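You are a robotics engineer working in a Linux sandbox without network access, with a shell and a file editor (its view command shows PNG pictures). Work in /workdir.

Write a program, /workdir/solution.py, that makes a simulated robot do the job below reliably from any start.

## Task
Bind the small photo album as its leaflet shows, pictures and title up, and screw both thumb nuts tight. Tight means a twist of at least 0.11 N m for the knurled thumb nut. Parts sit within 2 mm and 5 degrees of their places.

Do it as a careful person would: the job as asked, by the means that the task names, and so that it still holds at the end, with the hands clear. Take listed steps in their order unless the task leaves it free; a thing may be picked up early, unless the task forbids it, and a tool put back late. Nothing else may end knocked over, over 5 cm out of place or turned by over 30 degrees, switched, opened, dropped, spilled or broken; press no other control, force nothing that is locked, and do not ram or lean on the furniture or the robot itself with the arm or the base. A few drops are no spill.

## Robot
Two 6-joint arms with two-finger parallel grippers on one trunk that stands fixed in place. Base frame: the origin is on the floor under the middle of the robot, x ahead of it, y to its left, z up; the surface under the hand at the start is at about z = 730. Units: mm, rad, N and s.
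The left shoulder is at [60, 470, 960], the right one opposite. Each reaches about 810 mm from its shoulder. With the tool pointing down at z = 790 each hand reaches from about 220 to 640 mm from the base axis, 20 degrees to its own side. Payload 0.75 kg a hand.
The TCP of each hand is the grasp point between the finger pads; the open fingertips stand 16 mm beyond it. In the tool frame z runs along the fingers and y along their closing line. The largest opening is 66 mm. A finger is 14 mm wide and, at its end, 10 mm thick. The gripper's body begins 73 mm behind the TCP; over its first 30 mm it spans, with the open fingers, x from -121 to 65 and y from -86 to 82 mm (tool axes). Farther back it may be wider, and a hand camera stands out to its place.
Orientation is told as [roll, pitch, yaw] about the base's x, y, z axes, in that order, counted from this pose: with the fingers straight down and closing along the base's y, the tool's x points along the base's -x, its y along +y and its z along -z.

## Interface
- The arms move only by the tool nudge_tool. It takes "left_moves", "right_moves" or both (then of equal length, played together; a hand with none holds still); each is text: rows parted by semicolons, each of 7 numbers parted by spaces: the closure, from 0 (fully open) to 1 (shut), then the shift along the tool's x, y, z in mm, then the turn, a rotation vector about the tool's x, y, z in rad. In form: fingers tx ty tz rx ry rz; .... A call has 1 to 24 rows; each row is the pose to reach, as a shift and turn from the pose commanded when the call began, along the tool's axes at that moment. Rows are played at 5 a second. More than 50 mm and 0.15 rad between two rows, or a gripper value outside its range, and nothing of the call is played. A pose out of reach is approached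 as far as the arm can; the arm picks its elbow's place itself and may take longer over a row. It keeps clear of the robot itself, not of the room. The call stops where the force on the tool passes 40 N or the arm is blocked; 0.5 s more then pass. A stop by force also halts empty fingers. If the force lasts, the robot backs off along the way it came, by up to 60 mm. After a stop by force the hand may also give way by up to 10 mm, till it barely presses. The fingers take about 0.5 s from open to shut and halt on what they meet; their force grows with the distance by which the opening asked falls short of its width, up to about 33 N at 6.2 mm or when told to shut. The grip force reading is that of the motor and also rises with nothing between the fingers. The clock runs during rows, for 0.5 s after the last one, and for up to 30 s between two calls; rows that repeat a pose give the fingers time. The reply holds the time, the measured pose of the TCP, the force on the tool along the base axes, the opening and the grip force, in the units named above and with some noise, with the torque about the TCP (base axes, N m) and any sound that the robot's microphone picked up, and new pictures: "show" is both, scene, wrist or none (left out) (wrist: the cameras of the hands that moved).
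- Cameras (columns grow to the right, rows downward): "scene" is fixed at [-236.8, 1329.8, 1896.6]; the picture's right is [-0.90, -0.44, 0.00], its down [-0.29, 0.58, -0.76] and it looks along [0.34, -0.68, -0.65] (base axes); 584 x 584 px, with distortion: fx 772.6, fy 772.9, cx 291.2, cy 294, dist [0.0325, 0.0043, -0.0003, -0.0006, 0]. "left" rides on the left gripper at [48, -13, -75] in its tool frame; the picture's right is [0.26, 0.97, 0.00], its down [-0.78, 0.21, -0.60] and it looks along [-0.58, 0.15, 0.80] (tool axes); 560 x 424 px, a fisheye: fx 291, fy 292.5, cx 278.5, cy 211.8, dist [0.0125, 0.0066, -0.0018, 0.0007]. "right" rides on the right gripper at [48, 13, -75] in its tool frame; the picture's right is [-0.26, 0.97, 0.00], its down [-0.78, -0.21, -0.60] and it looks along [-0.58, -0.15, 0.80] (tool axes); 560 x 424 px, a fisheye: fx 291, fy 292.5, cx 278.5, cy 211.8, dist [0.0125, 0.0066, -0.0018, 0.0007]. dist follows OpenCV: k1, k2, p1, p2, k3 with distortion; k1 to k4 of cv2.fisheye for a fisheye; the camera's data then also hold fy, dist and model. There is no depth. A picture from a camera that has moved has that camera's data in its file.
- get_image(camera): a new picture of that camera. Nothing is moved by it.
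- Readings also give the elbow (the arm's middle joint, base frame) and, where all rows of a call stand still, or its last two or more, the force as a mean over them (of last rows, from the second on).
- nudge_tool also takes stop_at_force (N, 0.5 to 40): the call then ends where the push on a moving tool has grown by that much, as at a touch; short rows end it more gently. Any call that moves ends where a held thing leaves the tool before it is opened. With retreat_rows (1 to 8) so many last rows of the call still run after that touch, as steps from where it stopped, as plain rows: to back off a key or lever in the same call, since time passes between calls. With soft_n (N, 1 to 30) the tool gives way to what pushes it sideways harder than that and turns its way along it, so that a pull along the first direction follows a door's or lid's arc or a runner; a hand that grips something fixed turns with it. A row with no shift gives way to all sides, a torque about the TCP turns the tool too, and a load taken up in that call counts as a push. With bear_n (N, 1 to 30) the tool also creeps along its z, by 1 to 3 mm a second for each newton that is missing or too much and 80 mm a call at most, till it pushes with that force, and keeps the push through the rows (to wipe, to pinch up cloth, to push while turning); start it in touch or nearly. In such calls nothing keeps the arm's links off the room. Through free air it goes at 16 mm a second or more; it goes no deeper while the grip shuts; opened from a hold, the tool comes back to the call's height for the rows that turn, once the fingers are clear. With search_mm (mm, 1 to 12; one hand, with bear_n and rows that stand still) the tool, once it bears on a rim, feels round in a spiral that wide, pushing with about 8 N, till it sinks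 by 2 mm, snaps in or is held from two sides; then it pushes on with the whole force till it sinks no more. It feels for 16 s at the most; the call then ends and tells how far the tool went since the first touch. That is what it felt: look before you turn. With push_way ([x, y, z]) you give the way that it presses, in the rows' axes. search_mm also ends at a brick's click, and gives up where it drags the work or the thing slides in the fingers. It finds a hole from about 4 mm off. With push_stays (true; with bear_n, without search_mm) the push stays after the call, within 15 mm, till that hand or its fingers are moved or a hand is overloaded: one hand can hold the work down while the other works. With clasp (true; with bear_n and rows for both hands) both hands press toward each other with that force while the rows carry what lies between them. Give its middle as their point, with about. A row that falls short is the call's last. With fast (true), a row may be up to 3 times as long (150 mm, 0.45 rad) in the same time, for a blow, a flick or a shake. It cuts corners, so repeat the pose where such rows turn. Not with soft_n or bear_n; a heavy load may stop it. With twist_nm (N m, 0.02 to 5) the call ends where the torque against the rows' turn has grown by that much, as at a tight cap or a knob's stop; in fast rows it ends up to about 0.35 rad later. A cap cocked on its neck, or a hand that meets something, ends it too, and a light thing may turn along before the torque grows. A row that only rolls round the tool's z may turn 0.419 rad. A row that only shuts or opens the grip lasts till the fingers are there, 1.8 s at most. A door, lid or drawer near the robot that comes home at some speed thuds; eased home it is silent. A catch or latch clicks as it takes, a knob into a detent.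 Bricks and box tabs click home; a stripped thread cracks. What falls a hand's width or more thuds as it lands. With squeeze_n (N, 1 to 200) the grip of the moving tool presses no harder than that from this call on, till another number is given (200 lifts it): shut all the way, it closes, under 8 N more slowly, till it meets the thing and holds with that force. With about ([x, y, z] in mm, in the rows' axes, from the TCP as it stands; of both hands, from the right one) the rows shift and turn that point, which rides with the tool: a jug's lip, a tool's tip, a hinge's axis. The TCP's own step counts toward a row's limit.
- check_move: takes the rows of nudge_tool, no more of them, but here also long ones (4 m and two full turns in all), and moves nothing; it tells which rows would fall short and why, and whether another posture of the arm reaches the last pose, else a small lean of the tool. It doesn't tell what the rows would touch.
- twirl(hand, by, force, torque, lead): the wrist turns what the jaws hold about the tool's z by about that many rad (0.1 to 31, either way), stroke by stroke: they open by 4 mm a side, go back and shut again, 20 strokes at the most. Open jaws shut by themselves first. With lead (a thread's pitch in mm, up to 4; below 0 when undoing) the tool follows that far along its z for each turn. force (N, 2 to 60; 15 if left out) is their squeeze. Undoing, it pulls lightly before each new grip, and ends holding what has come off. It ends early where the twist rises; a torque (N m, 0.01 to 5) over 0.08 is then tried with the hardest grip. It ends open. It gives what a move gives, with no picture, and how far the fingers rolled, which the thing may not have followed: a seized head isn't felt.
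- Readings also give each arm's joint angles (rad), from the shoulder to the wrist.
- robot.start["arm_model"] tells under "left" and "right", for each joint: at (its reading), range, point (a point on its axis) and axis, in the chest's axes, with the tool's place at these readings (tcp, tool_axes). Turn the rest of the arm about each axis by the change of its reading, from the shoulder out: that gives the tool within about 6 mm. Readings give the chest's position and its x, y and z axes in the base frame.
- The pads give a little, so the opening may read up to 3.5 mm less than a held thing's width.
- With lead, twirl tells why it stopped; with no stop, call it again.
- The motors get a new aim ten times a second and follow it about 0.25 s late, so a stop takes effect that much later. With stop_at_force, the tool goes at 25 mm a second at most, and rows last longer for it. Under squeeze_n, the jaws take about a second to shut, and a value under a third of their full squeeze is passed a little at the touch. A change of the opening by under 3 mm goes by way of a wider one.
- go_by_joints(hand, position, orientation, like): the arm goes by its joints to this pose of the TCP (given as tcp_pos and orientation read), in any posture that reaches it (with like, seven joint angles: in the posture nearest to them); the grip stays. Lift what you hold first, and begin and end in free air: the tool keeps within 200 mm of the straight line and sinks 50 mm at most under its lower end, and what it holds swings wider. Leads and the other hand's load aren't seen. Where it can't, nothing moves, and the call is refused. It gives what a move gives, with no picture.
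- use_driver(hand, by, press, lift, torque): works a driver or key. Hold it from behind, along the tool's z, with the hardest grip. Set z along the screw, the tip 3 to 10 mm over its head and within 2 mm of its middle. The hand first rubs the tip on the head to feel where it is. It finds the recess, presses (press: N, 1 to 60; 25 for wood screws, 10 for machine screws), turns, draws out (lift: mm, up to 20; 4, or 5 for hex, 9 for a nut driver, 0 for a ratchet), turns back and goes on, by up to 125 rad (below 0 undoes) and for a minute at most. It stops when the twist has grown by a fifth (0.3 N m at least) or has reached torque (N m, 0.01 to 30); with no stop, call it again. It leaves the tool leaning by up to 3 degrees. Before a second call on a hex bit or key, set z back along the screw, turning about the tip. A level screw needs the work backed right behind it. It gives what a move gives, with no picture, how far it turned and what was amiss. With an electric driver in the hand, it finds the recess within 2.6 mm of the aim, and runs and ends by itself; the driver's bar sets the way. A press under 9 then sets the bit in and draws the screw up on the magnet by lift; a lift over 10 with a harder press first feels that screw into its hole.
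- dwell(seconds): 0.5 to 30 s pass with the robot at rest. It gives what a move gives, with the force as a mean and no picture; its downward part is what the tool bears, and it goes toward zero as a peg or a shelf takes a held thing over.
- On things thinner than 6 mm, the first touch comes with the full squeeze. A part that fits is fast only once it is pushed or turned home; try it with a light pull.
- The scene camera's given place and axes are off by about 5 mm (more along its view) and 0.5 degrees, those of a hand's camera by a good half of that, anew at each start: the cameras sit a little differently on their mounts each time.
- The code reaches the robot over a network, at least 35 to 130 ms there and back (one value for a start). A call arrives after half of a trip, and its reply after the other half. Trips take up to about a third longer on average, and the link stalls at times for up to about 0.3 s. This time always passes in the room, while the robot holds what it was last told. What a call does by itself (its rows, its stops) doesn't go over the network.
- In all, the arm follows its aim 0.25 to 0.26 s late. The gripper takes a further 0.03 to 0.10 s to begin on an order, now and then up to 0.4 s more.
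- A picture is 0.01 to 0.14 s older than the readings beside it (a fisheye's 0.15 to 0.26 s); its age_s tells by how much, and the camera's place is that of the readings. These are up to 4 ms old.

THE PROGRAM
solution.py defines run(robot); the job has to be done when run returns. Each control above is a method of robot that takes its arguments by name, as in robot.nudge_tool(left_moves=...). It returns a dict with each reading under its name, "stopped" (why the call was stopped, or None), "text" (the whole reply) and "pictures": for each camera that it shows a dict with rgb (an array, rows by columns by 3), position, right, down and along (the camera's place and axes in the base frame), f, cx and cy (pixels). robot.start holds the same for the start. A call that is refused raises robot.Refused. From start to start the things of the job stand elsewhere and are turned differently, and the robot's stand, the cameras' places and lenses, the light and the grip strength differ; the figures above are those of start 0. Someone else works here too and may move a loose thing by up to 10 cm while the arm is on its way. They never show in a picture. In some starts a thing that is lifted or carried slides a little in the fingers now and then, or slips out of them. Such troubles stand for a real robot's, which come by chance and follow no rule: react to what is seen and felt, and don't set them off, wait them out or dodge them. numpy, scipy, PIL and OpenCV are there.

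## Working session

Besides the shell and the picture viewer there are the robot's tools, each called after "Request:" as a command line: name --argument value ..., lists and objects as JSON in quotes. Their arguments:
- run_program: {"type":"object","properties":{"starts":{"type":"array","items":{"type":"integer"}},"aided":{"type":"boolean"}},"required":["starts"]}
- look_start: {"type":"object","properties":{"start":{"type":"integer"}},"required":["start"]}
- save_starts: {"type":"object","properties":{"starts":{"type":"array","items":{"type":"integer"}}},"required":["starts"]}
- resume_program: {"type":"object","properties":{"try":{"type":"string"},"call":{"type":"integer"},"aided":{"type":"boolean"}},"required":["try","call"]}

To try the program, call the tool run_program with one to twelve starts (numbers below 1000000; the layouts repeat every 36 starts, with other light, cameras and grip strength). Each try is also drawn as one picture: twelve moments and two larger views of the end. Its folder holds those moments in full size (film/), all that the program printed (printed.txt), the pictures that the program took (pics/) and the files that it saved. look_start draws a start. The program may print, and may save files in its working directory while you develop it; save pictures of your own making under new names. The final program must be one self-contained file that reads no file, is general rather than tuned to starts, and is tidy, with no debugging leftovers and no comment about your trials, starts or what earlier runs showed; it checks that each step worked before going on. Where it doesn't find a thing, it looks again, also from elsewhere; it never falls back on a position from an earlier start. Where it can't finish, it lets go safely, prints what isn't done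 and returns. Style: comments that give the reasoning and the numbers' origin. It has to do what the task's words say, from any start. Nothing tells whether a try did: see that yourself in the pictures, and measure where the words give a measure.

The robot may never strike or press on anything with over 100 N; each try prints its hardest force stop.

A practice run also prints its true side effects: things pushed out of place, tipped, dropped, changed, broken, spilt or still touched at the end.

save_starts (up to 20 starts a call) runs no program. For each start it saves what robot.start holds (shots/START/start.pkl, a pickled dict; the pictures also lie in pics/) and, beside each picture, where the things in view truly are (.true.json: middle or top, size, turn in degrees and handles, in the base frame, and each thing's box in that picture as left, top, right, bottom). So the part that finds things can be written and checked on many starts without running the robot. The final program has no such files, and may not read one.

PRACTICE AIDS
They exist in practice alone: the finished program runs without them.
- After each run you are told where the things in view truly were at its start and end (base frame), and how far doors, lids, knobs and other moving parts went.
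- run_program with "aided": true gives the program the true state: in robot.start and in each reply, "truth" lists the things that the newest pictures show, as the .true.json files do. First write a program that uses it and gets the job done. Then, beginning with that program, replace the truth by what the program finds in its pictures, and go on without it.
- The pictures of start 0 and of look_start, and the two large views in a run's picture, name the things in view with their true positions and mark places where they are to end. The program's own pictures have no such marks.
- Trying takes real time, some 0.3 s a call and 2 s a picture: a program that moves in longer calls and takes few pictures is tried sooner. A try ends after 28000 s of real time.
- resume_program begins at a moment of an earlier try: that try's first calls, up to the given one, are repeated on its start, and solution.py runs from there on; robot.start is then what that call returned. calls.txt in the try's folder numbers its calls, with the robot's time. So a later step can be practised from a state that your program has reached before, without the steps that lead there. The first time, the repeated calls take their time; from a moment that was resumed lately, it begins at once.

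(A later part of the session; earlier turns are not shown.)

Request:
run_program --starts '[11,22,26,27,28,29,30,31,32,33,34,35]' --aided false

```text
start 11: the program ran to its end; ended at 1425 s after 778 calls; force stops 0; side effects: none; picture: runs/029_start11/film.png
truly, at the start (base frame, mm): blue album page middle [283.0, 344.0, 751.0], turned -1.0 degrees; album spacer middle [463.0, 398.0, 731.0], turned -138.0 degrees; orange album page middle [377.0, -126.0, 744.0], turned -153.0 degrees; album spacer middle [271.0, 328.0, 747.0], turned -97.0 degrees; yellow album page middle [485.0, 356.0, 743.0], turned 76.0 degrees; album spacer middle [315.0, 323.0, 747.0], turned -97.0 degrees; green album page middle [525.0, 91.0, 744.0], turned 87.0 degrees; album spacer middle [359.0, 317.0, 747.0], turned -97.0 degrees; album front cover middle [411.0, 123.0, 748.0], turned -63.0 degrees; knurled thumb nut middle [229.0, 175.0, 737.0], turned 159.0 degrees; knurled thumb nut middle [544.0, 11.0, 737.0], turned 58.0 degrees; album back cover middle [285.0, 100.0, 762.0], turned -90.0 degrees; page rest middle [450.0, 82.0, 738.0], turned -87.0 degrees; spacer rest middle [293.0, 325.0, 738.0], turned -7.0 degrees; pink mailer right inner wall middle [320.0, 518.0, 731.0], turned to -0.0 degrees (shut 90.0, open 0.0); pink mailer right wall top middle [320.0, 548.0, 731.0], turned to -0.0 degrees (shut 90.0, open 0.0)
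truly, at the end (base frame, mm): blue album page middle [285.0, 100.0, 750.0], turned -91.0 degrees; orange album page middle [285.0, 100.0, 755.0], turned -91.0 degrees; yellow album page middle [284.0, 100.0, 760.0], turned -90.0 degrees; album spacer middle [306.0, 100.0, 756.0], turned -91.0 degrees; green album page middle [285.0, 101.0, 765.0], turned -91.0 degrees; album spacer middle [307.0, 100.0, 751.0], turned -91.0 degrees; album front cover middle [285.0, 101.0, 770.0], turned -91.0 degrees; knurled thumb nut middle [307.0, 160.0, 778.0], turned 20.0 degrees; knurled thumb nut middle [306.0, 40.0, 778.0], turned -60.0 degrees; pink mailer right inner wall middle [320.0, 518.0, 731.0], turned to -0.0 degrees (shut 90.0, open 0.0); pink mailer right wall top middle [320.0, 548.0, 731.0], turned to -0.0 degrees (shut 90.0, open 0.0); pink mailer right outer wall middle [320.0, 579.0, 731.0], turned to -0.0 degrees (shut 90.0, open 0.0); pink mailer right back ear middle [395.0, 589.0, 731.0], turned to 0.0 degrees (shut 90.0, open 0.0); pink mailer right front ear middle [244.0, 589.0, 731.0], turned to -0.0 degrees (shut 90.0, open 0.0); spacer rest middle [293.0, 325.0, 738.0], turned -7.0 degrees; pink mailer right lid wing middle [471.0, 598.0, 731.0], turned to 0.0 degrees (shut 90.0, open 0.0)
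truly, parts that move: pink mailer right inner wall turns from 90 (shut) to 0 (open) degrees: -0 at the start, -0 to -0 on the way, -0 at the end; pink mailer right wall top turns from 90 (shut) to 0 (open) degrees: -0 at the start, -0 to -0 on the way, -0 at the end; pink mailer right outer wall turns from 90 (shut) to 0 (open) degrees: -0 at the start, -0 to -0 on the way, -0 at the end; pink mailer right back ear turns from 90 (shut) to 0 (open) degrees: 0 at the start, 0 to 0 on the way, 0 at the end; pink mailer right lid wing turns from 90 (shut) to 0 (open) degrees: 0 at the start, 0 to 0 on the way, 0 at the end; pink mailer right front ear turns from 90 (shut) to 0 (open) degrees: -0 at the start, -0 to -0 on the way, -0 at the end
setbacks 0 calls 774 cpu 73
The album is bound.

start 22: the program ran to its end; ended at 1369 s after 742 calls; force stops 0; side effects: none; picture: runs/029_start22/film.png
truly, at the start (base frame, mm): blue album page middle [340.0, 210.0, 751.0], turned -85.0 degrees; album spacer middle [296.0, 211.0, 747.0], turned 81.0 degrees; orange album page middle [436.0, -264.0, 744.0], turned -178.0 degrees; album spacer middle [352.0, 264.0, 747.0], turned 113.0 degrees; yellow album page middle [535.0, 220.0, 736.0], turned 25.0 degrees; album spacer middle [535.0, 258.0, 731.0], turned -34.0 degrees; green album page middle [497.0, -138.0, 748.0], turned -7.0 degrees; album spacer middle [442.0, 321.0, 731.0], turned -175.0 degrees; album front cover middle [503.0, -48.0, 748.0], turned 3.0 degrees; knurled thumb nut middle [257.0, -255.0, 737.0], turned 164.0 degrees; knurled thumb nut middle [665.0, -230.0, 737.0], turned -34.0 degrees; spacer rest middle [344.0, 246.0, 738.0], turned -7.0 degrees; album back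 cover middle [335.0, -50.0, 762.0], turned -90.0 degrees; page rest middle [503.0, -48.0, 738.0], turned -87.0 degrees; pink mailer right inner wall middle [370.0, 368.0, 731.0], turned to -0.0 degrees (shut 90.0, open 0.0); pink mailer right wall top middle [370.0, 398.0, 731.0], turned to -0.0 degrees (shut 90.0, open 0.0)
truly, at the end (base frame, mm): blue album page middle [335.0, -50.0, 750.0], turned -90.0 degrees; album spacer middle [357.0, -50.0, 751.0], turned -90.0 degrees; orange album page middle [335.0, -50.0, 755.0], turned -90.0 degrees; album spacer middle [357.0, -50.0, 756.0], turned -90.0 degrees; yellow album page middle [335.0, -50.0, 760.0], turned -90.0 degrees; album spacer middle [357.0, -49.0, 761.0], turned -90.0 degrees; green album page middle [335.0, -50.0, 765.0], turned -90.0 degrees; album spacer middle [356.0, -49.0, 766.0], turned -90.0 degrees; album front cover middle [335.0, -49.0, 770.0], turned -90.0 degrees; knurled thumb nut middle [357.0, -110.0, 778.0], turned 69.0 degrees; knurled thumb nut middle [356.0, 10.0, 778.0], turned 17.0 degrees; pink mailer middle [370.0, 545.0, 731.0], turned -90.0 degrees; pink mailer front wall middle [293.0, 545.0, 731.0], turned to 0.0 degrees (shut 90.0, open 0.0); pink mailer right front ear middle [294.0, 439.0, 731.0], turned to -0.0 degrees (shut 90.0, open 0.0); pink mailer right outer wall middle [370.0, 429.0, 731.0], turned to -0.0 degrees (shut 90.0, open 0.0); pink mailer right wall top middle [370.0, 398.0, 731.0], turned to -0.0 degrees (shut 90.0, open 0.0)
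truly, parts that move: pink mailer right inner wall turns from 90 (shut) to 0 (open) degrees: -0 at the start, -0 to -0 on the way, -0 at the end; pink mailer right wall top turns from 90 (shut) to 0 (open) degrees: -0 at the start, -0 to -0 on the way, -0 at the end; pink mailer right front ear turns from 90 (shut) to 0 (open) degrees: -0 at the start, -0 to -0 on the way, -0 at the end; pink mailer right outer wall turns from 90 (shut) to 0 (open) degrees: -0 at the start, -0 to -0 on the way, -0 at the end; pink mailer right back ear turns from 90 (shut) to 0 (open) degrees: 0 at the start, 0 to 0 on the way, 0 at the end; pink mailer right lid wing turns from 90 (shut) to 0 (open) degrees: 0 at the start, 0 to 0 on the way, 0 at the end; pink mailer back wall turns from 90 (shut) to 0 (open) degrees: -0 at the start, -0 to -0 on the way, -0 at the end; pink mailer front wall turns from 90 (shut) to 0 (open) degrees: 0 at the start, 0 to 0 on the way, 0 at the end
setbacks 0 calls 737 cpu 70
The album is bound.

start 26: the program ran to its end; ended at 1446 s after 826 calls; force stops 0; side effects: none; picture: runs/029_start26/film.png
truly, at the start (base frame, mm): blue album page middle [509.0, 208.0, 748.0], turned 3.0 degrees; album spacer middle [457.0, 420.0, 731.0], turned -39.0 degrees; orange album page middle [469.0, -85.0, 747.0], turned 24.0 degrees; album spacer middle [311.0, 415.0, 745.0], turned -82.0 degrees; yellow album page middle [429.0, 328.0, 750.0], turned -36.0 degrees; album spacer middle [276.0, 325.0, 747.0], turned 114.0 degrees; green album page middle [520.0, 30.0, 748.0], turned 3.0 degrees; album spacer middle [394.0, 358.0, 747.0], turned -87.0 degrees; album front cover middle [514.0, 119.0, 748.0], turned 3.0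 degrees; knurled thumb nut middle [262.0, 125.0, 737.0], turned -170.0 degrees; knurled thumb nut middle [319.0, -113.0, 737.0], turned -145.0 degrees; album back cover middle [335.0, 100.0, 762.0], turned -90.0 degrees; spacer rest middle [328.0, 354.0, 738.0], turned 3.0 degrees; page rest middle [514.0, 119.0, 738.0], turned -87.0 degrees; pink mailer right inner wall middle [370.0, 518.0, 731.0], turned to -0.0 degrees (shut 90.0, open 0.0); pink mailer right wall top middle [370.0, 548.0, 731.0], turned to -0.0 degrees (shut 90.0, open 0.0)
truly, at the end (base frame, mm): blue album page middle [335.0, 100.0, 750.0], turned -90.0 degrees; album spacer middle [356.0, 100.0, 756.0], turned -91.0 degrees; orange album page middle [335.0, 100.0, 755.0], turned -91.0 degrees; album spacer middle [357.0, 100.0, 766.0], turned -91.0 degrees; yellow album page middle [335.0, 100.0, 760.0], turned -91.0 degrees; album spacer middle [356.0, 100.0, 751.0], turned 89.0 degrees; green album page middle [335.0, 101.0, 765.0], turned -91.0 degrees; album spacer middle [357.0, 100.0, 761.0], turned -91.0 degrees; album front cover middle [335.0, 101.0, 770.0], turned -91.0 degrees; knurled thumb nut middle [356.0, 40.0, 778.0], turned 66.0 degrees; knurled thumb nut middle [357.0, 160.0, 778.0], turned 94.0 degrees; pink mailer right inner wall middle [370.0, 518.0, 731.0], turned to -0.0 degrees (shut 90.0, open 0.0); pink mailer right wall top middle [370.0, 548.0, 731.0], turned to -0.0 degrees (shut 90.0, open 0.0); pink mailer right outer wall middle [370.0, 579.0, 731.0], turned to -0.0 degrees (shut 90.0, open 0.0); pink mailer right front ear middle [294.0, 589.0, 731.0], turned to -0.0 degrees (shut 90.0, open 0.0); spacer rest middle [329.0, 354.0, 738.0], turned 3.0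 degrees
truly, parts that move: pink mailer right inner wall turns from 90 (shut) to 0 (open) degrees: -0 at the start, -0 to -0 on the way, -0 at the end; pink mailer right wall top turns from 90 (shut) to 0 (open) degrees: -0 at the start, -0 to -0 on the way, -0 at the end; pink mailer right front ear turns from 90 (shut) to 0 (open) degrees: -0 at the start, -0 to -0 on the way, -0 at the end; pink mailer right outer wall turns from 90 (shut) to 0 (open) degrees: -0 at the start, -0 to -0 on the way, -0 at the end; pink mailer right back ear turns from 90 (shut) to 0 (open) degrees: 0 at the start, 0 to 0 on the way, 0 at the end; pink mailer right lid wing turns from 90 (shut) to 0 (open) degrees: 0 at the start, 0 to 0 on the way, 0 at the end
setbacks 0 calls 822 cpu 72
The album is bound.

start 27: the program ran to its end; ended at 1159 s after 624 calls; force stops 0; side effects: none; picture: runs/029_start27/film.png
truly, at the start (base frame, mm): blue album page middle [318.0, 204.0, 750.0], turned 15.0 degrees; album spacer middle [263.0, 211.0, 749.0], turned 53.0 degrees; orange album page middle [431.0, -226.0, 742.0], turned 167.0 degrees; album spacer middle [336.0, 99.0, 731.0], turned 156.0 degrees; yellow album page middle [530.0, 246.0, 742.0], turned -66.0 degrees; album spacer middle [371.0, 197.0, 747.0], turned -101.0 degrees; green album page middle [537.0, -99.0, 748.0], turned 0.0 degrees; album spacer middle [404.0, 183.0, 747.0], turned -111.0 degrees; album front cover middle [538.0, -10.0, 748.0], turned 0.0 degrees; knurled thumb nut middle [395.0, -264.0, 738.0], turned -15.0 degrees; knurled thumb nut middle [265.0, -78.0, 737.0], turned -114.0 degrees; album back cover middle [335.0, -50.0, 762.0], turned -90.0 degrees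; spacer rest middle [343.0, 207.0, 738.0], turned -21.0 degrees; pink mailer right inner wall middle [369.0, 368.0, 731.0], turned to -0.0 degrees (shut 90.0, open 0.0); page rest middle [538.0, -10.0, 738.0], turned -90.0 degrees; pink mailer right wall top middle [369.0, 398.0, 731.0], turned to -0.0 degrees (shut 90.0, open 0.0)
truly, at the end (base frame, mm): blue album page middle [345.0, 277.0, 745.0], turned 81.0 degrees; album spacer middle [315.0, 230.0, 751.0], turned 117.0 degrees; orange album page middle [431.0, -226.0, 742.0], turned 167.0 degrees; album spacer middle [336.0, 99.0, 731.0], turned 156.0 degrees; yellow album page middle [529.0, 246.0, 742.0], turned -66.0 degrees; album spacer middle [397.0, 187.0, 747.0], turned -86.0 degrees; green album page middle [537.0, -99.0, 748.0], turned 0.0 degrees; album spacer middle [449.0, 179.0, 743.0], turned -87.0 degrees; album front cover middle [538.0, -10.0, 748.0], turned 0.0 degrees; knurled thumb nut middle [395.0, -264.0, 738.0], turned -15.0 degrees; knurled thumb nut middle [265.0, -78.0, 737.0], turned -114.0 degrees; pink mailer middle [369.0, 545.0, 732.0], turned -90.0 degrees; pink mailer front wall middle [293.0, 545.0, 732.0], turned to 0.0 degrees (shut 90.0, open 0.0); pink mailer right front ear middle [294.0, 439.0, 732.0], turned to 0.0 degrees (shut 90.0, open 0.0); pink mailer right outer wall middle [369.0, 429.0, 732.0], turned to 0.0 degrees (shut 90.0, open 0.0); pink mailer right wall top middle [369.0, 398.0, 732.0], turned to -0.1 degrees (shut 90.0, open 0.0)
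truly, parts that move: pink mailer right inner wall turns from 90 (shut) to 0 (open) degrees: -0 at the start, -0 to -0 on the way, 0 at the end; pink mailer right wall top turns from 90 (shut) to 0 (open) degrees: -0 at the start, -0.1 to -0 on the way, -0.1 at the end; pink mailer right outer wall turns from 90 (shut) to 0 (open) degrees: -0 at the start, -0 to -0 on the way, 0 at the end; pink mailer right front ear turns from 90 (shut) to 0 (open) degrees: -0 at the start, -0 to -0 on the way, 0 at the end; pink mailer right back ear turns from 90 (shut) to 0 (open) degrees: 0 at the start, 0 to 0 on the way, 0 at the end; pink mailer right lid wing turns from 90 (shut) to 0 (open) degrees: 0 at the start, 0 to 0 on the way, 0 at the end; pink mailer back wall turns from 90 (shut) to 0 (open) degrees: -0 at the start, -0 to -0 on the way, -0 at the end; pink mailer front wall turns from 90 (shut) to 0 (open) degrees: 0 at the start, 0 to 0 on the way, 0 at the end
setbacks 13 calls 620 cpu 123
The last setback was that the blue page comes up with the spacer.
Not done: the blue page isn't on the posts; the spacer isn't on the posts; the orange page isn't on the posts; the spacer isn't on the posts; the yellow page isn't on the posts; the spacer isn't on the posts; the green page isn't on the posts; the spacer isn't on the posts; the front cover isn't on the posts; a thumb nut isn't tight; a thumb nut isn't tight.

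start 28: the program ran to its end; ended at 1752 s after 933 calls; force stops 0; side effects: none; picture: runs/029_start28/film.png
truly, at the start (base frame, mm): blue album page middle [491.0, 194.0, 748.0], turned -4.0 degrees; album spacer middle [301.0, 306.0, 745.0], turned 102.0 degrees; orange album page middle [474.0, -73.0, 748.0], turned -4.0 degrees; album spacer middle [442.0, 470.0, 736.0], turned 106.0 degrees; yellow album page middle [400.0, 432.0, 751.0], turned 143.0 degrees; album spacer middle [544.0, 355.0, 741.0], turned -112.0 degrees; green album page middle [480.0, 16.0, 748.0], turned -4.0 degrees; album spacer middle [398.0, 386.0, 751.0], turned -81.0 degrees; album front cover middle [486.0, 105.0, 748.0], turned -4.0 degrees; knurled thumb nut middle [363.0, 203.0, 737.0], turned -146.0 degrees; knurled thumb nut middle [211.0, 18.0, 737.0], turned -101.0 degrees; album back cover middle [285.0, 100.0, 762.0], turned -90.0 degrees; spacer rest middle [332.0, 376.0, 738.0], turned 9.0 degrees; page rest middle [486.0, 105.0, 738.0], turned -94.0 degrees; pink mailer right inner wall middle [320.0, 518.0, 731.0], turned to -0.0 degrees (shut 90.0, open 0.0)
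truly, at the end (base frame, mm): orange album page middle [284.0, 100.0, 755.0], turned -90.0 degrees; album spacer middle [489.0, 162.0, 753.0], turned 177.0 degrees; yellow album page middle [512.0, 108.0, 752.0], turned -145.0 degrees; album spacer middle [306.0, 100.0, 756.0], turned 90.0 degrees; green album page middle [480.0, 16.0, 748.0], turned -4.0 degrees; album spacer middle [399.0, 386.0, 747.0], turned -80.0 degrees; album front cover middle [486.0, 105.0, 748.0], turned -4.0 degrees; knurled thumb nut middle [363.0, 203.0, 737.0], turned -146.0 degrees; pink mailer right inner wall middle [320.0, 518.0, 731.0], turned to -0.0 degrees (shut 90.0, open 0.0); pink mailer right wall top middle [320.0, 548.0, 731.0], turned to -0.0 degrees (shut 90.0, open 0.0); pink mailer right outer wall middle [320.0, 579.0, 731.0], turned to -0.0 degrees (shut 90.0, open 0.0); pink mailer right back ear middle [395.0, 589.0, 731.0], turned to 0.0 degrees (shut 90.0, open 0.0); spacer rest middle [332.0, 376.0, 738.0], turned 9.0 degrees; pink mailer right front ear middle [244.0, 589.0, 731.0], turned to -0.0 degrees (shut 90.0, open 0.0); pink mailer right lid wing middle [471.0, 598.0, 731.0], turned to 0.0 degrees (shut 90.0, open 0.0); pink mailer middle [320.0, 695.0, 731.0], turned -90.0 degrees
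truly, parts that move: pink mailer right inner wall turns from 90 (shut) to 0 (open) degrees: -0 at the start, -0 to -0 on the way, -0 at the end; pink mailer right wall top turns from 90 (shut) to 0 (open) degrees: -0 at the start, -0 to -0 on the way, -0 at the end; pink mailer right outer wall turns from 90 (shut) to 0 (open) degrees: -0 at the start, -0 to -0 on the way, -0 at the end; pink mailer right back ear turns from 90 (shut) to 0 (open) degrees: 0 at the start, 0 to 0 on the way, 0 at the end; pink mailer right front ear turns from 90 (shut) to 0 (open) degrees: -0 at the start, -0 to -0 on the way, -0 at the end; pink mailer right lid wing turns from 90 (shut) to 0 (open) degrees: 0 at the start, 0 to 0 on the way, 0 at the end
setbacks 13 calls 929 cpu 160
The last setback was that the yellow page comes up with the spacer.
Not done: the yellow page isn't on the posts; the spacer isn't on the posts; the green page isn't on the posts; the spacer isn't on the posts; the front cover isn't on the posts; a thumb nut isn't tight; a thumb nut isn't tight.

start 29: the program ran to its end; ended at 1494 s after 845 calls; force stops 0; side effects: none; picture: runs/029_start29/film.png
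truly, at the start (base frame, mm): blue album page middle [538.0, 51.0, 748.0], turned 2.0 degrees; album spacer middle [314.0, 244.0, 747.0], turned -103.0 degrees; orange album page middle [548.0, -216.0, 748.0], turned 2.0 degrees; album spacer middle [255.0, 116.0, 731.0], turned -88.0 degrees; yellow album page middle [424.0, 232.0, 748.0], turned 102.0 degrees; album spacer middle [520.0, 217.0, 734.0], turned -10.0 degrees; green album page middle [545.0, -127.0, 748.0], turned 2.0 degrees; album spacer middle [511.0, 286.0, 731.0], turned -45.0 degrees; album front cover middle [542.0, -38.0, 748.0], turned 2.0 degrees; knurled thumb nut middle [299.0, -277.0, 737.0], turned -149.0 degrees; knurled thumb nut middle [267.0, -206.0, 737.0], turned 87.0 degrees; album back cover middle [335.0, -50.0, 762.0], turned -90.0 degrees; spacer rest middle [378.0, 229.0, 738.0], turned -13.0 degrees; page rest middle [542.0, -38.0, 738.0], turned -88.0 degrees; pink mailer right inner wall middle [370.0, 368.0, 731.0], turned to -0.0 degrees (shut 90.0, open 0.0)
truly, at the end (base frame, mm): blue album page middle [335.0, -50.0, 750.0], turned -90.0 degrees; album spacer middle [356.0, -50.0, 751.0], turned 90.0 degrees; orange album page middle [335.0, -50.0, 755.0], turned -90.0 degrees; album spacer middle [357.0, -50.0, 766.0], turned 89.0 degrees; yellow album page middle [335.0, -49.0, 760.0], turned -91.0 degrees; album spacer middle [356.0, -50.0, 761.0], turned -91.0 degrees; green album page middle [335.0, -50.0, 765.0], turned -91.0 degrees; album spacer middle [357.0, -50.0, 756.0], turned 89.0 degrees; album front cover middle [335.0, -49.0, 770.0], turned -91.0 degrees; knurled thumb nut middle [357.0, 10.0, 778.0], turned 22.0 degrees; knurled thumb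 nut middle [356.0, -110.0, 778.0], turned -42.0 degrees; pink mailer middle [370.0, 545.0, 731.0], turned -90.0 degrees; pink mailer right front ear middle [294.0, 439.0, 731.0], turned to -0.0 degrees (shut 90.0, open 0.0); pink mailer right outer wall middle [370.0, 429.0, 731.0], turned to -0.0 degrees (shut 90.0, open 0.0); pink mailer right wall top middle [370.0, 398.0, 731.0], turned to -0.0 degrees (shut 90.0, open 0.0); pink mailer right back ear middle [445.0, 439.0, 731.0], turned to 0.0 degrees (shut 90.0, open 0.0)
truly, parts that move: pink mailer right inner wall turns from 90 (shut) to 0 (open) degrees: -0 at the start, -0 to -0 on the way, -0 at the end; pink mailer right front ear turns from 90 (shut) to 0 (open) degrees: -0 at the start, -0 to -0 on the way, -0 at the end; pink mailer right wall top turns from 90 (shut) to 0 (open) degrees: -0 at the start, -0 to -0 on the way, -0 at the end; pink mailer right outer wall turns from 90 (shut) to 0 (open) degrees: -0 at the start, -0 to -0 on the way, -0 at the end; pink mailer right back ear turns from 90 (shut) to 0 (open) degrees: 0 at the start, 0 to 0 on the way, 0 at the end; pink mailer right lid wing turns from 90 (shut) to 0 (open) degrees: 0 at the start, 0 to 0 on the way, 0 at the end; pink mailer back wall turns from 90 (shut) to 0 (open) degrees: -0 at the start, -0 to -0 on the way, -0 at the end; pink mailer front wall turns from 90 (shut) to 0 (open) degrees: 0 at the start, 0 to 0 on the way, 0 at the end
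setbacks 0 calls 840 cpu 83
The album is bound.

start 30: the program ran to its end; ended at 1596 s after 933 calls; force stops 0; side effects: none; picture: runs/029_start30/film.png
truly, at the start (base frame, mm): blue album page middle [322.0, 229.0, 751.0], turned 175.0 degrees; album spacer middle [336.0, 236.0, 747.0], turned 78.0 degrees; orange album page middle [520.0, -218.0, 748.0], turned 0.0 degrees; album spacer middle [503.0, 245.0, 731.0], turned -157.0 degrees; yellow album page middle [517.0, 185.0, 743.0], turned 60.0 degrees; album spacer middle [365.0, 232.0, 747.0], turned -106.0 degrees; green album page middle [520.0, -129.0, 748.0], turned 0.0 degrees; album spacer middle [407.0, 220.0, 747.0], turned -106.0 degrees; album front cover middle [532.0, -40.0, 748.0], turned -167.0 degrees; knurled thumb nut middle [413.0, -6.0, 737.0], turned 152.0 degrees; knurled thumb nut middle [599.0, -250.0, 737.0], turned -137.0 degrees; spacer rest middle [344.0, 238.0, 738.0], turned -16.0 degrees; album back cover middle [335.0, -50.0, 762.0], turned -90.0 degrees; page rest middle [520.0, -40.0, 738.0], turned -90.0 degrees; pink mailer right inner wall middle [370.0, 368.0, 731.0], turned to -0.0 degrees (shut 90.0, open 0.0); pink mailer right wall top middle [370.0, 398.0, 731.0], turned to -0.0 degrees (shut 90.0, open 0.0)
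truly, at the end (base frame, mm): blue album page middle [335.0, -50.0, 750.0], turned -90.0 degrees; album spacer middle [357.0, -49.0, 761.0], turned -90.0 degrees; orange album page middle [334.0, -49.0, 755.0], turned -90.0 degrees; album spacer middle [357.0, -49.0, 766.0], turned 90.0 degrees; yellow album page middle [335.0, -49.0, 760.0], turned -90.0 degrees; album spacer middle [356.0, -49.0, 756.0], turned -90.0 degrees; green album page middle [334.0, -49.0, 765.0], turned -90.0 degrees; album spacer middle [357.0, -50.0, 751.0], turned 90.0 degrees; album front cover middle [335.0, -49.0, 770.0], turned -90.0 degrees; knurled thumb nut middle [356.0, -110.0, 778.0], turned 21.0 degrees; knurled thumb nut middle [357.0, 10.0, 778.0], turned -110.0 degrees; pink mailer middle [370.0, 545.0, 731.0], turned -90.0 degrees; pink mailer left front ear middle [294.0, 651.0, 731.0], turned to -0.0 degrees (shut 90.0, open 0.0); pink mailer left outer wall middle [370.0, 661.0, 731.0], turned to -0.0 degrees (shut 90.0, open 0.0); pink mailer left wall top middle [370.0, 692.0, 731.0], turned to -0.0 degrees (shut 90.0, open 0.0); pink mailer left inner wall middle [370.0, 722.0, 731.0], turned to -0.0 degrees (shut 90.0, open 0.0)
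truly, parts that move: pink mailer right inner wall turns from 90 (shut) to 0 (open) degrees: -0 at the start, -0 to -0 on the way, -0 at the end; pink mailer right wall top turns from 90 (shut) to 0 (open) degrees: -0 at the start, -0 to -0 on the way, -0 at the end; pink mailer right front ear turns from 90 (shut) to 0 (open) degrees: -0 at the start, -0 to -0 on the way, -0 at the end; pink mailer right outer wall turns from 90 (shut) to 0 (open) degrees: -0 at the start, -0 to -0 on the way, -0 at the end; pink mailer right back ear turns from 90 (shut) to 0 (open) degrees: 0 at the start, 0 to 0 on the way, 0 at the end; pink mailer right lid wing turns from 90 (shut) to 0 (open) degrees: 0 at the start, 0 to 0 on the way, 0 at the end; pink mailer back wall turns from 90 (shut) to 0 (open) degrees: -0 at the start, -0 to -0 on the way, -0 at the end; pink mailer front wall turns from 90 (shut) to 0 (open) degrees: 0 at the start, 0 to 0 on the way, 0 at the end
setbacks 1 calls 928 cpu 80
The album is bound.

start 31: the program ran to its end; ended at 1411 s after 779 calls; force stops 0; side effects: none; picture: runs/029_start31/film.png
truly, at the start (base frame, mm): blue album page middle [392.0, 445.0, 746.0], turned -95.0 degrees; album spacer middle [231.0, 467.0, 731.0], turned -104.0 degrees; orange album page middle [245.0, -100.0, 738.0], turned 32.0 degrees; album spacer middle [284.0, 376.0, 747.0], turned -89.0 degrees; yellow album page middle [271.0, 336.0, 751.0], turned -109.0 degrees; album spacer middle [470.0, 184.0, 747.0], turned 173.0 degrees; green album page middle [470.0, 21.0, 748.0], turned 0.0 degrees; album spacer middle [372.0, 378.0, 747.0], turned -89.0 degrees; album front cover middle [470.0, 110.0, 748.0], turned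 0.0 degrees; knurled thumb nut middle [336.0, -81.0, 737.0], turned -71.0 degrees; knurled thumb nut middle [551.0, -120.0, 737.0], turned 88.0 degrees; album back cover middle [285.0, 100.0, 762.0], turned -90.0 degrees; spacer rest middle [306.0, 376.0, 738.0], turned 1.0 degrees; page rest middle [470.0, 110.0, 738.0], turned -90.0 degrees; pink mailer right inner wall middle [320.0, 518.0, 731.0], turned to -0.0 degrees (shut 90.0, open 0.0); pink mailer right wall top middle [320.0, 548.0, 731.0], turned to -0.0 degrees (shut 90.0, open 0.0)
truly, at the end (base frame, mm): blue album page middle [285.0, 99.0, 750.0], turned -90.0 degrees; yellow album page middle [285.0, 100.0, 760.0], turned -90.0 degrees; green album page middle [285.0, 100.0, 765.0], turned -90.0 degrees; album front cover middle [285.0, 100.0, 770.0], turned -90.0 degrees; knurled thumb nut middle [307.0, 40.0, 778.0], turned 128.0 degrees; knurled thumb nut middle [307.0, 160.0, 778.0], turned 20.0 degrees; pink mailer right inner wall middle [372.0, 509.0, 732.0], turned to 0.0 degrees (shut 90.0, open 0.0); pink mailer right wall top middle [367.0, 538.0, 732.0], turned to 0.0 degrees (shut 90.0, open 0.0); pink mailer right outer wall middle [361.0, 568.0, 732.0], turned to 0.0 degrees (shut 90.0, open 0.0); pink mailer right front ear middle [285.0, 564.0, 731.0], turned to 0.0 degrees (shut 90.0, open 0.0); spacer rest middle [310.0, 372.0, 738.0], turned 3.0 degrees; pink mailer right back ear middle [432.0, 592.0, 732.0], turned to 0.0 degrees (shut 90.0, open 0.0); pink mailer front wall middle [264.0, 667.0, 731.0], turned to 0.0 degrees (shut 90.0, open 0.0); pink mailer middle [338.0, 682.0, 732.0], turned -79.0 degrees; pink mailer right lid wing middle [506.0, 616.0, 732.0], turned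 to 0.0 degrees (shut 90.0, open 0.0); pink mailer back wall middle [414.0, 697.0, 732.0], turned to -0.0 degrees (shut 90.0, open 0.0)
truly, parts that move: pink mailer right inner wall turns from 90 (shut) to 0 (open) degrees: -0 at the start, -0 to -0 on the way, 0 at the end; pink mailer right wall top turns from 90 (shut) to 0 (open) degrees: -0 at the start, -0 to -0 on the way, 0 at the end; pink mailer right outer wall turns from 90 (shut) to 0 (open) degrees: -0 at the start, -0 to -0 on the way, 0 at the end; pink mailer right back ear turns from 90 (shut) to 0 (open) degrees: 0 at the start, 0 to 0 on the way, 0 at the end; pink mailer right lid wing turns from 90 (shut) to 0 (open) degrees: 0 at the start, 0 to 0 on the way, 0 at the end; pink mailer right front ear turns from 90 (shut) to 0 (open) degrees: -0 at the start, -0 to -0 on the way, 0 at the end; pink mailer front wall turns from 90 (shut) to 0 (open) degrees: 0 at the start, 0 to 0 on the way, 0 at the end; pink mailer back wall turns from 90 (shut) to 0 (open) degrees: -0 at the start, -0 to -0 on the way, -0 at the end
setbacks 0 calls 774 cpu 74
The album is bound.

start 32: the program ran to its end; ended at 541 s after 261 calls; force stops 0; side effects: none; picture: runs/029_start32/film.png
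truly, at the start (base frame, mm): blue album page middle [575.0, 245.0, 746.0], turned 85.0 degrees; album spacer middle [327.0, 199.0, 747.0], turned -86.0 degrees; orange album page middle [551.0, -130.0, 748.0], turned 15.0 degrees; album spacer middle [304.0, 124.0, 731.0], turned -81.0 degrees; yellow album page middle [451.0, 242.0, 751.0], turned 131.0 degrees; album spacer middle [436.0, 163.0, 747.0], turned -89.0 degrees; green album page middle [568.0, -39.0, 748.0], turned 3.0 degrees; album spacer middle [419.0, 217.0, 752.0], turned 89.0 degrees; album front cover middle [563.0, 50.0, 748.0], turned 3.0 degrees; knurled thumb nut middle [390.0, -224.0, 737.0], turned -87.0 degrees; knurled thumb nut middle [437.0, -281.0, 737.0], turned -166.0 degrees; album back cover middle [385.0, -50.0, 762.0], turned -90.0 degrees; spacer rest middle [393.0, 203.0, 738.0], turned 4.0 degrees; page rest middle [563.0, 50.0, 738.0], turned -87.0 degrees; pink mailer right inner wall middle [420.0, 368.0, 731.0], turned to -0.0 degrees (shut 90.0, open 0.0); pink mailer right wall top middle [420.0, 398.0, 731.0], turned to -0.0 degrees (shut 90.0, open 0.0)
truly, at the end (base frame, mm): blue album page middle [385.0, -50.0, 750.0], turned -90.0 degrees; album spacer middle [406.0, -50.0, 751.0], turned 90.0 degrees; orange album page middle [384.0, -50.0, 755.0], turned -90.0 degrees; album spacer middle [406.0, -51.0, 756.0], turned 90.0 degrees; yellow album page middle [343.0, 183.0, 748.0], turned 80.0 degrees; album spacer middle [436.0, 163.0, 747.0], turned -89.0 degrees; green album page middle [568.0, -38.0, 748.0], turned 3.0 degrees; album spacer middle [304.0, 192.0, 748.0], turned 37.0 degrees; album front cover middle [564.0, 51.0, 748.0], turned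 3.0 degrees; knurled thumb nut middle [390.0, -224.0, 737.0], turned -87.0 degrees; knurled thumb nut middle [437.0, -281.0, 737.0], turned -166.0 degrees; pink mailer front wall middle [343.0, 545.0, 731.0], turned to 0.0 degrees (shut 90.0, open 0.0); pink mailer right front ear middle [344.0, 439.0, 731.0], turned to -0.0 degrees (shut 90.0, open 0.0); pink mailer middle [420.0, 545.0, 731.0], turned -90.0 degrees; pink mailer right outer wall middle [420.0, 429.0, 731.0], turned to -0.0 degrees (shut 90.0, open 0.0); pink mailer right wall top middle [420.0, 398.0, 731.0], turned to -0.0 degrees (shut 90.0, open 0.0)
truly, parts that move: pink mailer right inner wall turns from 90 (shut) to 0 (open) degrees: -0 at the start, -0 to -0 on the way, -0 at the end; pink mailer right wall top turns from 90 (shut) to 0 (open) degrees: -0 at the start, -0 to -0 on the way, -0 at the end; pink mailer right front ear turns from 90 (shut) to 0 (open) degrees: -0 at the start, -0 to -0 on the way, -0 at the end; pink mailer right outer wall turns from 90 (shut) to 0 (open) degrees: -0 at the start, -0 to -0 on the way, -0 at the end; pink mailer right back ear turns from 90 (shut) to 0 (open) degrees: 0 at the start, 0 to 0 on the way, 0 at the end; pink mailer right lid wing turns from 90 (shut) to 0 (open) degrees: 0 at the start, 0 to 0 on the way, 0 at the end; pink mailer front wall turns from 90 (shut) to 0 (open) degrees: 0 at the start, 0 to 0 on the way, 0 at the end; pink mailer left front ear turns from 90 (shut) to 0 (open) degrees: -0 at the start, -0 to -0 on the way, -0 at the end
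setbacks 1 calls 245 cpu 44
The last setback was that the right hand was stopped in row 4 (left hand): the held thing left the tool; the commanded pose is now the measured one.
Not done: the yellow page isn't on the posts; the spacer isn't on the posts; the green page isn't on the posts; the spacer isn't on the posts; the front cover isn't on the posts; a thumb nut isn't tight; a thumb nut isn't tight.

start 33: the program ran to its end; ended at 1565 s after 852 calls; force stops 0; side effects: al spacer1 on the floor; al yellow on the floor; al green on the floor; picture: runs/029_start33/film.png
truly, at the start (base frame, mm): blue album page middle [534.0, 104.0, 748.0], turned 1.0 degrees; album spacer middle [268.0, 339.0, 731.0], turned -84.0 degrees; orange album page middle [538.0, -163.0, 748.0], turned 1.0 degrees; album spacer middle [347.0, 305.0, 755.0], turned -91.0 degrees; yellow album page middle [382.0, 240.0, 750.0], turned 35.0 degrees; album spacer middle [350.0, 149.0, 731.0], turned -157.0 degrees; green album page middle [536.0, -74.0, 748.0], turned 1.0 degrees; album spacer middle [430.0, 277.0, 747.0], turned -84.0 degrees; album front cover middle [535.0, 15.0, 748.0], turned 1.0 degrees; knurled thumb nut middle [276.0, -127.0, 737.0], turned 26.0 degrees; knurled thumb nut middle [401.0, -106.0, 737.0], turned -126.0 degrees; album back cover middle [335.0, 0.0, 762.0], turned -90.0 degrees; spacer rest middle [364.0, 270.0, 738.0], turned 6.0 degrees; page rest middle [535.0, 15.0, 738.0], turned -89.0 degrees; pink mailer right inner wall middle [369.0, 418.0, 731.0], turned to -0.0 degrees (shut 90.0, open 0.0)
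truly, at the end (base frame, mm): blue album page middle [336.0, 0.0, 750.0], turned -90.0 degrees; album spacer middle [357.0, -1.0, 751.0], turned 90.0 degrees; orange album page middle [335.0, -1.0, 755.0], turned -90.0 degrees; album spacer middle [331.0, 194.0, 8.0], turned -171.0 degrees; yellow album page middle [258.0, 150.0, 3.0], turned -58.0 degrees; album spacer middle [357.0, 0.0, 756.0], turned -90.0 degrees; green album page middle [-3.0, 448.0, 2.0], turned 109.0 degrees; album spacer middle [174.0, 30.0, 47.0], turned -89.0 degrees; album front cover middle [335.0, 0.0, 760.0], turned -90.0 degrees; knurled thumb nut middle [276.0, -127.0, 737.0], turned 26.0 degrees; knurled thumb nut middle [401.0, -106.0, 737.0], turned -126.0 degrees; pink mailer right front ear middle [294.0, 489.0, 731.0], turned to -0.0 degrees (shut 90.0, open 0.0); pink mailer right outer wall middle [369.0, 479.0, 731.0], turned to -0.0 degrees (shut 90.0, open 0.0); pink mailer right wall top middle [369.0, 448.0, 731.0], turned to -0.0 degrees (shut 90.0, open 0.0); pink mailer front wall middle [293.0, 595.0, 731.0], turned to 0.0 degrees (shut 90.0, open 0.0); pink mailer right inner wall middle [369.0, 418.0, 731.0], turned to -0.0 degrees (shut 90.0, open 0.0)
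truly, parts that move: pink mailer right inner wall turns from 90 (shut) to 0 (open) degrees: -0 at the start, -0 to -0 on the way, -0 at the end; pink mailer right wall top turns from 90 (shut) to 0 (open) degrees: -0 at the start, -0 to -0 on the way, -0 at the end; pink mailer right front ear turns from 90 (shut) to 0 (open) degrees: -0 at the start, -0 to -0 on the way, -0 at the end; pink mailer right outer wall turns from 90 (shut) to 0 (open) degrees: -0 at the start, -0 to -0 on the way, -0 at the end; pink mailer right back ear turns from 90 (shut) to 0 (open) degrees: 0 at the start, 0 to 0 on the way, 0 at the end; pink mailer right lid wing turns from 90 (shut) to 0 (open) degrees: 0 at the start, 0 to 0 on the way, 0 at the end; pink mailer front wall turns from 90 (shut) to 0 (open) degrees: 0 at the start, 0 to 0 on the way, 0 at the end
setbacks 13 calls 847 cpu 130
The last setback was that the fingers missed the front cover.
Not done: the front cover isn't on the posts; a thumb nut isn't tight; a thumb nut isn't tight.

start 34: the program ran to its end; ended at 1661 s after 916 calls; force stops 0; side effects: none; picture: runs/029_start34/film.png
truly, at the start (base frame, mm): blue album page middle [461.0, 376.0, 750.0], turned 174.0 degrees; album spacer middle [335.0, 311.0, 747.0], turned -83.0 degrees; orange album page middle [433.0, -161.0, 732.0], turned 173.0 degrees; album spacer middle [314.0, 281.0, 731.0], turned 96.0 degrees; yellow album page middle [557.0, 201.0, 751.0], turned -53.0 degrees; album spacer middle [427.0, 348.0, 747.0], turned -94.0 degrees; green album page middle [570.0, -29.0, 748.0], turned 0.0 degrees; album spacer middle [584.0, 179.0, 747.0], turned -178.0 degrees; album front cover middle [570.0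, 60.0, 748.0], turned 0.0 degrees; knurled thumb nut middle [484.0, -20.0, 737.0], turned -49.0 degrees; knurled thumb nut middle [324.0, -42.0, 737.0], turned 113.0 degrees; album back cover middle [385.0, 50.0, 762.0], turned -90.0 degrees; spacer rest middle [405.0, 349.0, 738.0], turned -4.0 degrees; page rest middle [570.0, 60.0, 738.0], turned -90.0 degrees
truly, at the end (base frame, mm): blue album page middle [385.0, 50.0, 750.0], turned -90.0 degrees; album spacer middle [406.0, 50.0, 756.0], turned 90.0 degrees; orange album page middle [385.0, 50.0, 755.0], turned -90.0 degrees; album spacer middle [406.0, 50.0, 766.0], turned -90.0 degrees; yellow album page middle [384.0, 50.0, 760.0], turned -90.0 degrees; album spacer middle [406.0, 50.0, 751.0], turned 90.0 degrees; green album page middle [385.0, 50.0, 765.0], turned -90.0 degrees; album spacer middle [406.0, 50.0, 761.0], turned 90.0 degrees; album front cover middle [385.0, 50.0, 770.0], turned -90.0 degrees; knurled thumb nut middle [406.0, 110.0, 778.0], turned -170.0 degrees; pink mailer right front ear middle [344.0, 539.0, 731.0], turned to -0.0 degrees (shut 90.0, open 0.0); pink mailer right wall top middle [420.0, 498.0, 731.0], turned to -0.0 degrees (shut 90.0, open 0.0); pink mailer right inner wall middle [420.0, 468.0, 731.0], turned to -0.0 degrees (shut 90.0, open 0.0); pink mailer right outer wall middle [420.0, 529.0, 731.0], turned to -0.0 degrees (shut 90.0, open 0.0); pink mailer front wall middle [343.0, 645.0, 731.0], turned to 0.0 degrees (shut 90.0, open 0.0); spacer rest middle [405.0, 349.0, 738.0], turned -4.0 degrees
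truly, parts that move: pink mailer right inner wall turns from 90 (shut) to 0 (open) degrees: -0 at the start, -0 to -0 on the way, -0 at the end; pink mailer right front ear turns from 90 (shut) to 0 (open) degrees: -0 at the start, -0 to -0 on the way, -0 at the end; pink mailer right wall top turns from 90 (shut) to 0 (open) degrees: -0 at the start, -0 to -0 on the way, -0 at the end; pink mailer right outer wall turns from 90 (shut) to 0 (open) degrees: -0 at the start, -0 to -0 on the way, -0 at the end; pink mailer right back ear turns from 90 (shut) to 0 (open) degrees: 0 at the start, 0 to 0 on the way, 0 at the end; pink mailer front wall turns from 90 (shut) to 0 (open) degrees: 0 at the start, 0 to 0 on the way, 0 at the end
setbacks 2 calls 912 cpu 77
The album is bound.

start 35: the program ran to its end; ended at 1609 s after 873 calls; force stops 0; side effects: none; picture: runs/029_start35/film.png
truly, at the start (base frame, mm): blue album page middle [299.0, 127.0, 748.0], turned -123.0 degrees; album spacer middle [247.0, -63.0, 731.0], turned 84.0 degrees; orange album page middle [500.0, -351.0, 748.0], turned -177.0 degrees; album spacer middle [404.0, -54.0, 746.0], turned 86.0 degrees; yellow album page middle [466.0, 167.0, 743.0], turned 143.0 degrees; album spacer middle [514.0, 31.0, 747.0], turned 3.0 degrees; green album page middle [515.0, -237.0, 748.0], turned -2.0 degrees; album spacer middle [411.0, 105.0, 750.0], turned -87.0 degrees; album front cover middle [563.0, -105.0, 748.0], turned 125.0 degrees; knurled thumb nut middle [310.0, -309.0, 737.0], turned 2.0 degrees; knurled thumb nut middle [303.0, -358.0, 737.0], turned -125.0 degrees; spacer rest middle [344.0, 102.0, 738.0], turned 2.0 degrees; album back cover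 middle [335.0, -150.0, 762.0], turned -90.0 degrees; pink mailer right inner wall middle [370.0, 268.0, 731.0], turned to -0.0 degrees (shut 90.0, open 0.0); pink mailer right wall top middle [370.0, 298.0, 731.0], turned to -0.0 degrees (shut 90.0, open 0.0); page rest middle [518.0, -148.0, 738.0], turned -92.0 degrees
truly, at the end (base frame, mm): blue album page middle [335.0, -150.0, 750.0], turned -91.0 degrees; album spacer middle [356.0, -150.0, 756.0], turned 90.0 degrees; orange album page middle [335.0, -150.0, 755.0], turned -90.0 degrees; album spacer middle [356.0, -150.0, 751.0], turned 90.0 degrees; yellow album page middle [335.0, -150.0, 760.0], turned -91.0 degrees; album spacer middle [356.0, -150.0, 766.0], turned -91.0 degrees; green album page middle [335.0, -150.0, 765.0], turned -91.0 degrees; album spacer middle [356.0, -150.0, 761.0], turned -90.0 degrees; album front cover middle [335.0, -150.0, 770.0], turned -91.0 degrees; knurled thumb nut middle [356.0, -211.0, 778.0], turned -99.0 degrees; knurled thumb nut middle [357.0, -91.0, 778.0], turned 135.0 degrees; pink mailer left front ear middle [294.0, 551.0, 731.0], turned to -0.0 degrees (shut 90.0, open 0.0); pink mailer middle [370.0, 445.0, 731.0], turned -90.0 degrees; pink mailer left outer wall middle [370.0, 561.0, 731.0], turned to -0.0 degrees (shut 90.0, open 0.0); pink mailer front wall middle [293.0, 445.0, 731.0], turned to 0.0 degrees (shut 90.0, open 0.0); pink mailer left wall top middle [370.0, 592.0, 731.0], turned to -0.0 degrees (shut 90.0, open 0.0)
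truly, parts that move: pink mailer right inner wall turns from 90 (shut) to 0 (open) degrees: -0 at the start, -0 to -0 on the way, -0 at the end; pink mailer right wall top turns from 90 (shut) to 0 (open) degrees: -0 at the start, -0 to -0 on the way, -0 at the end; pink mailer right front ear turns from 90 (shut) to 0 (open) degrees: -0 at the start, -0 to -0 on the way, -0 at the end; pink mailer right outer wall turns from 90 (shut) to 0 (open) degrees: -0 at the start, -0 to -0 on the way, -0 at the end; pink mailer front wall turns from 90 (shut) to 0 (open) degrees: 0 at the start, 0 to 0 on the way, 0 at the end; pink mailer right back ear turns from 90 (shut) to 0 (open) degrees: 0 at the start, 0 to 0 on the way, 0 at the end; pink mailer right lid wing turns from 90 (shut) to 0 (open) degrees: 0 at the start, 0 to 0 on the way, 0 at the end; pink mailer lid turns from 90 (shut) to 0 (open) degrees: -0 at the start, -0 to -0 on the way, -0 at the end
setbacks 1 calls 868 cpu 89
The album is bound.
```

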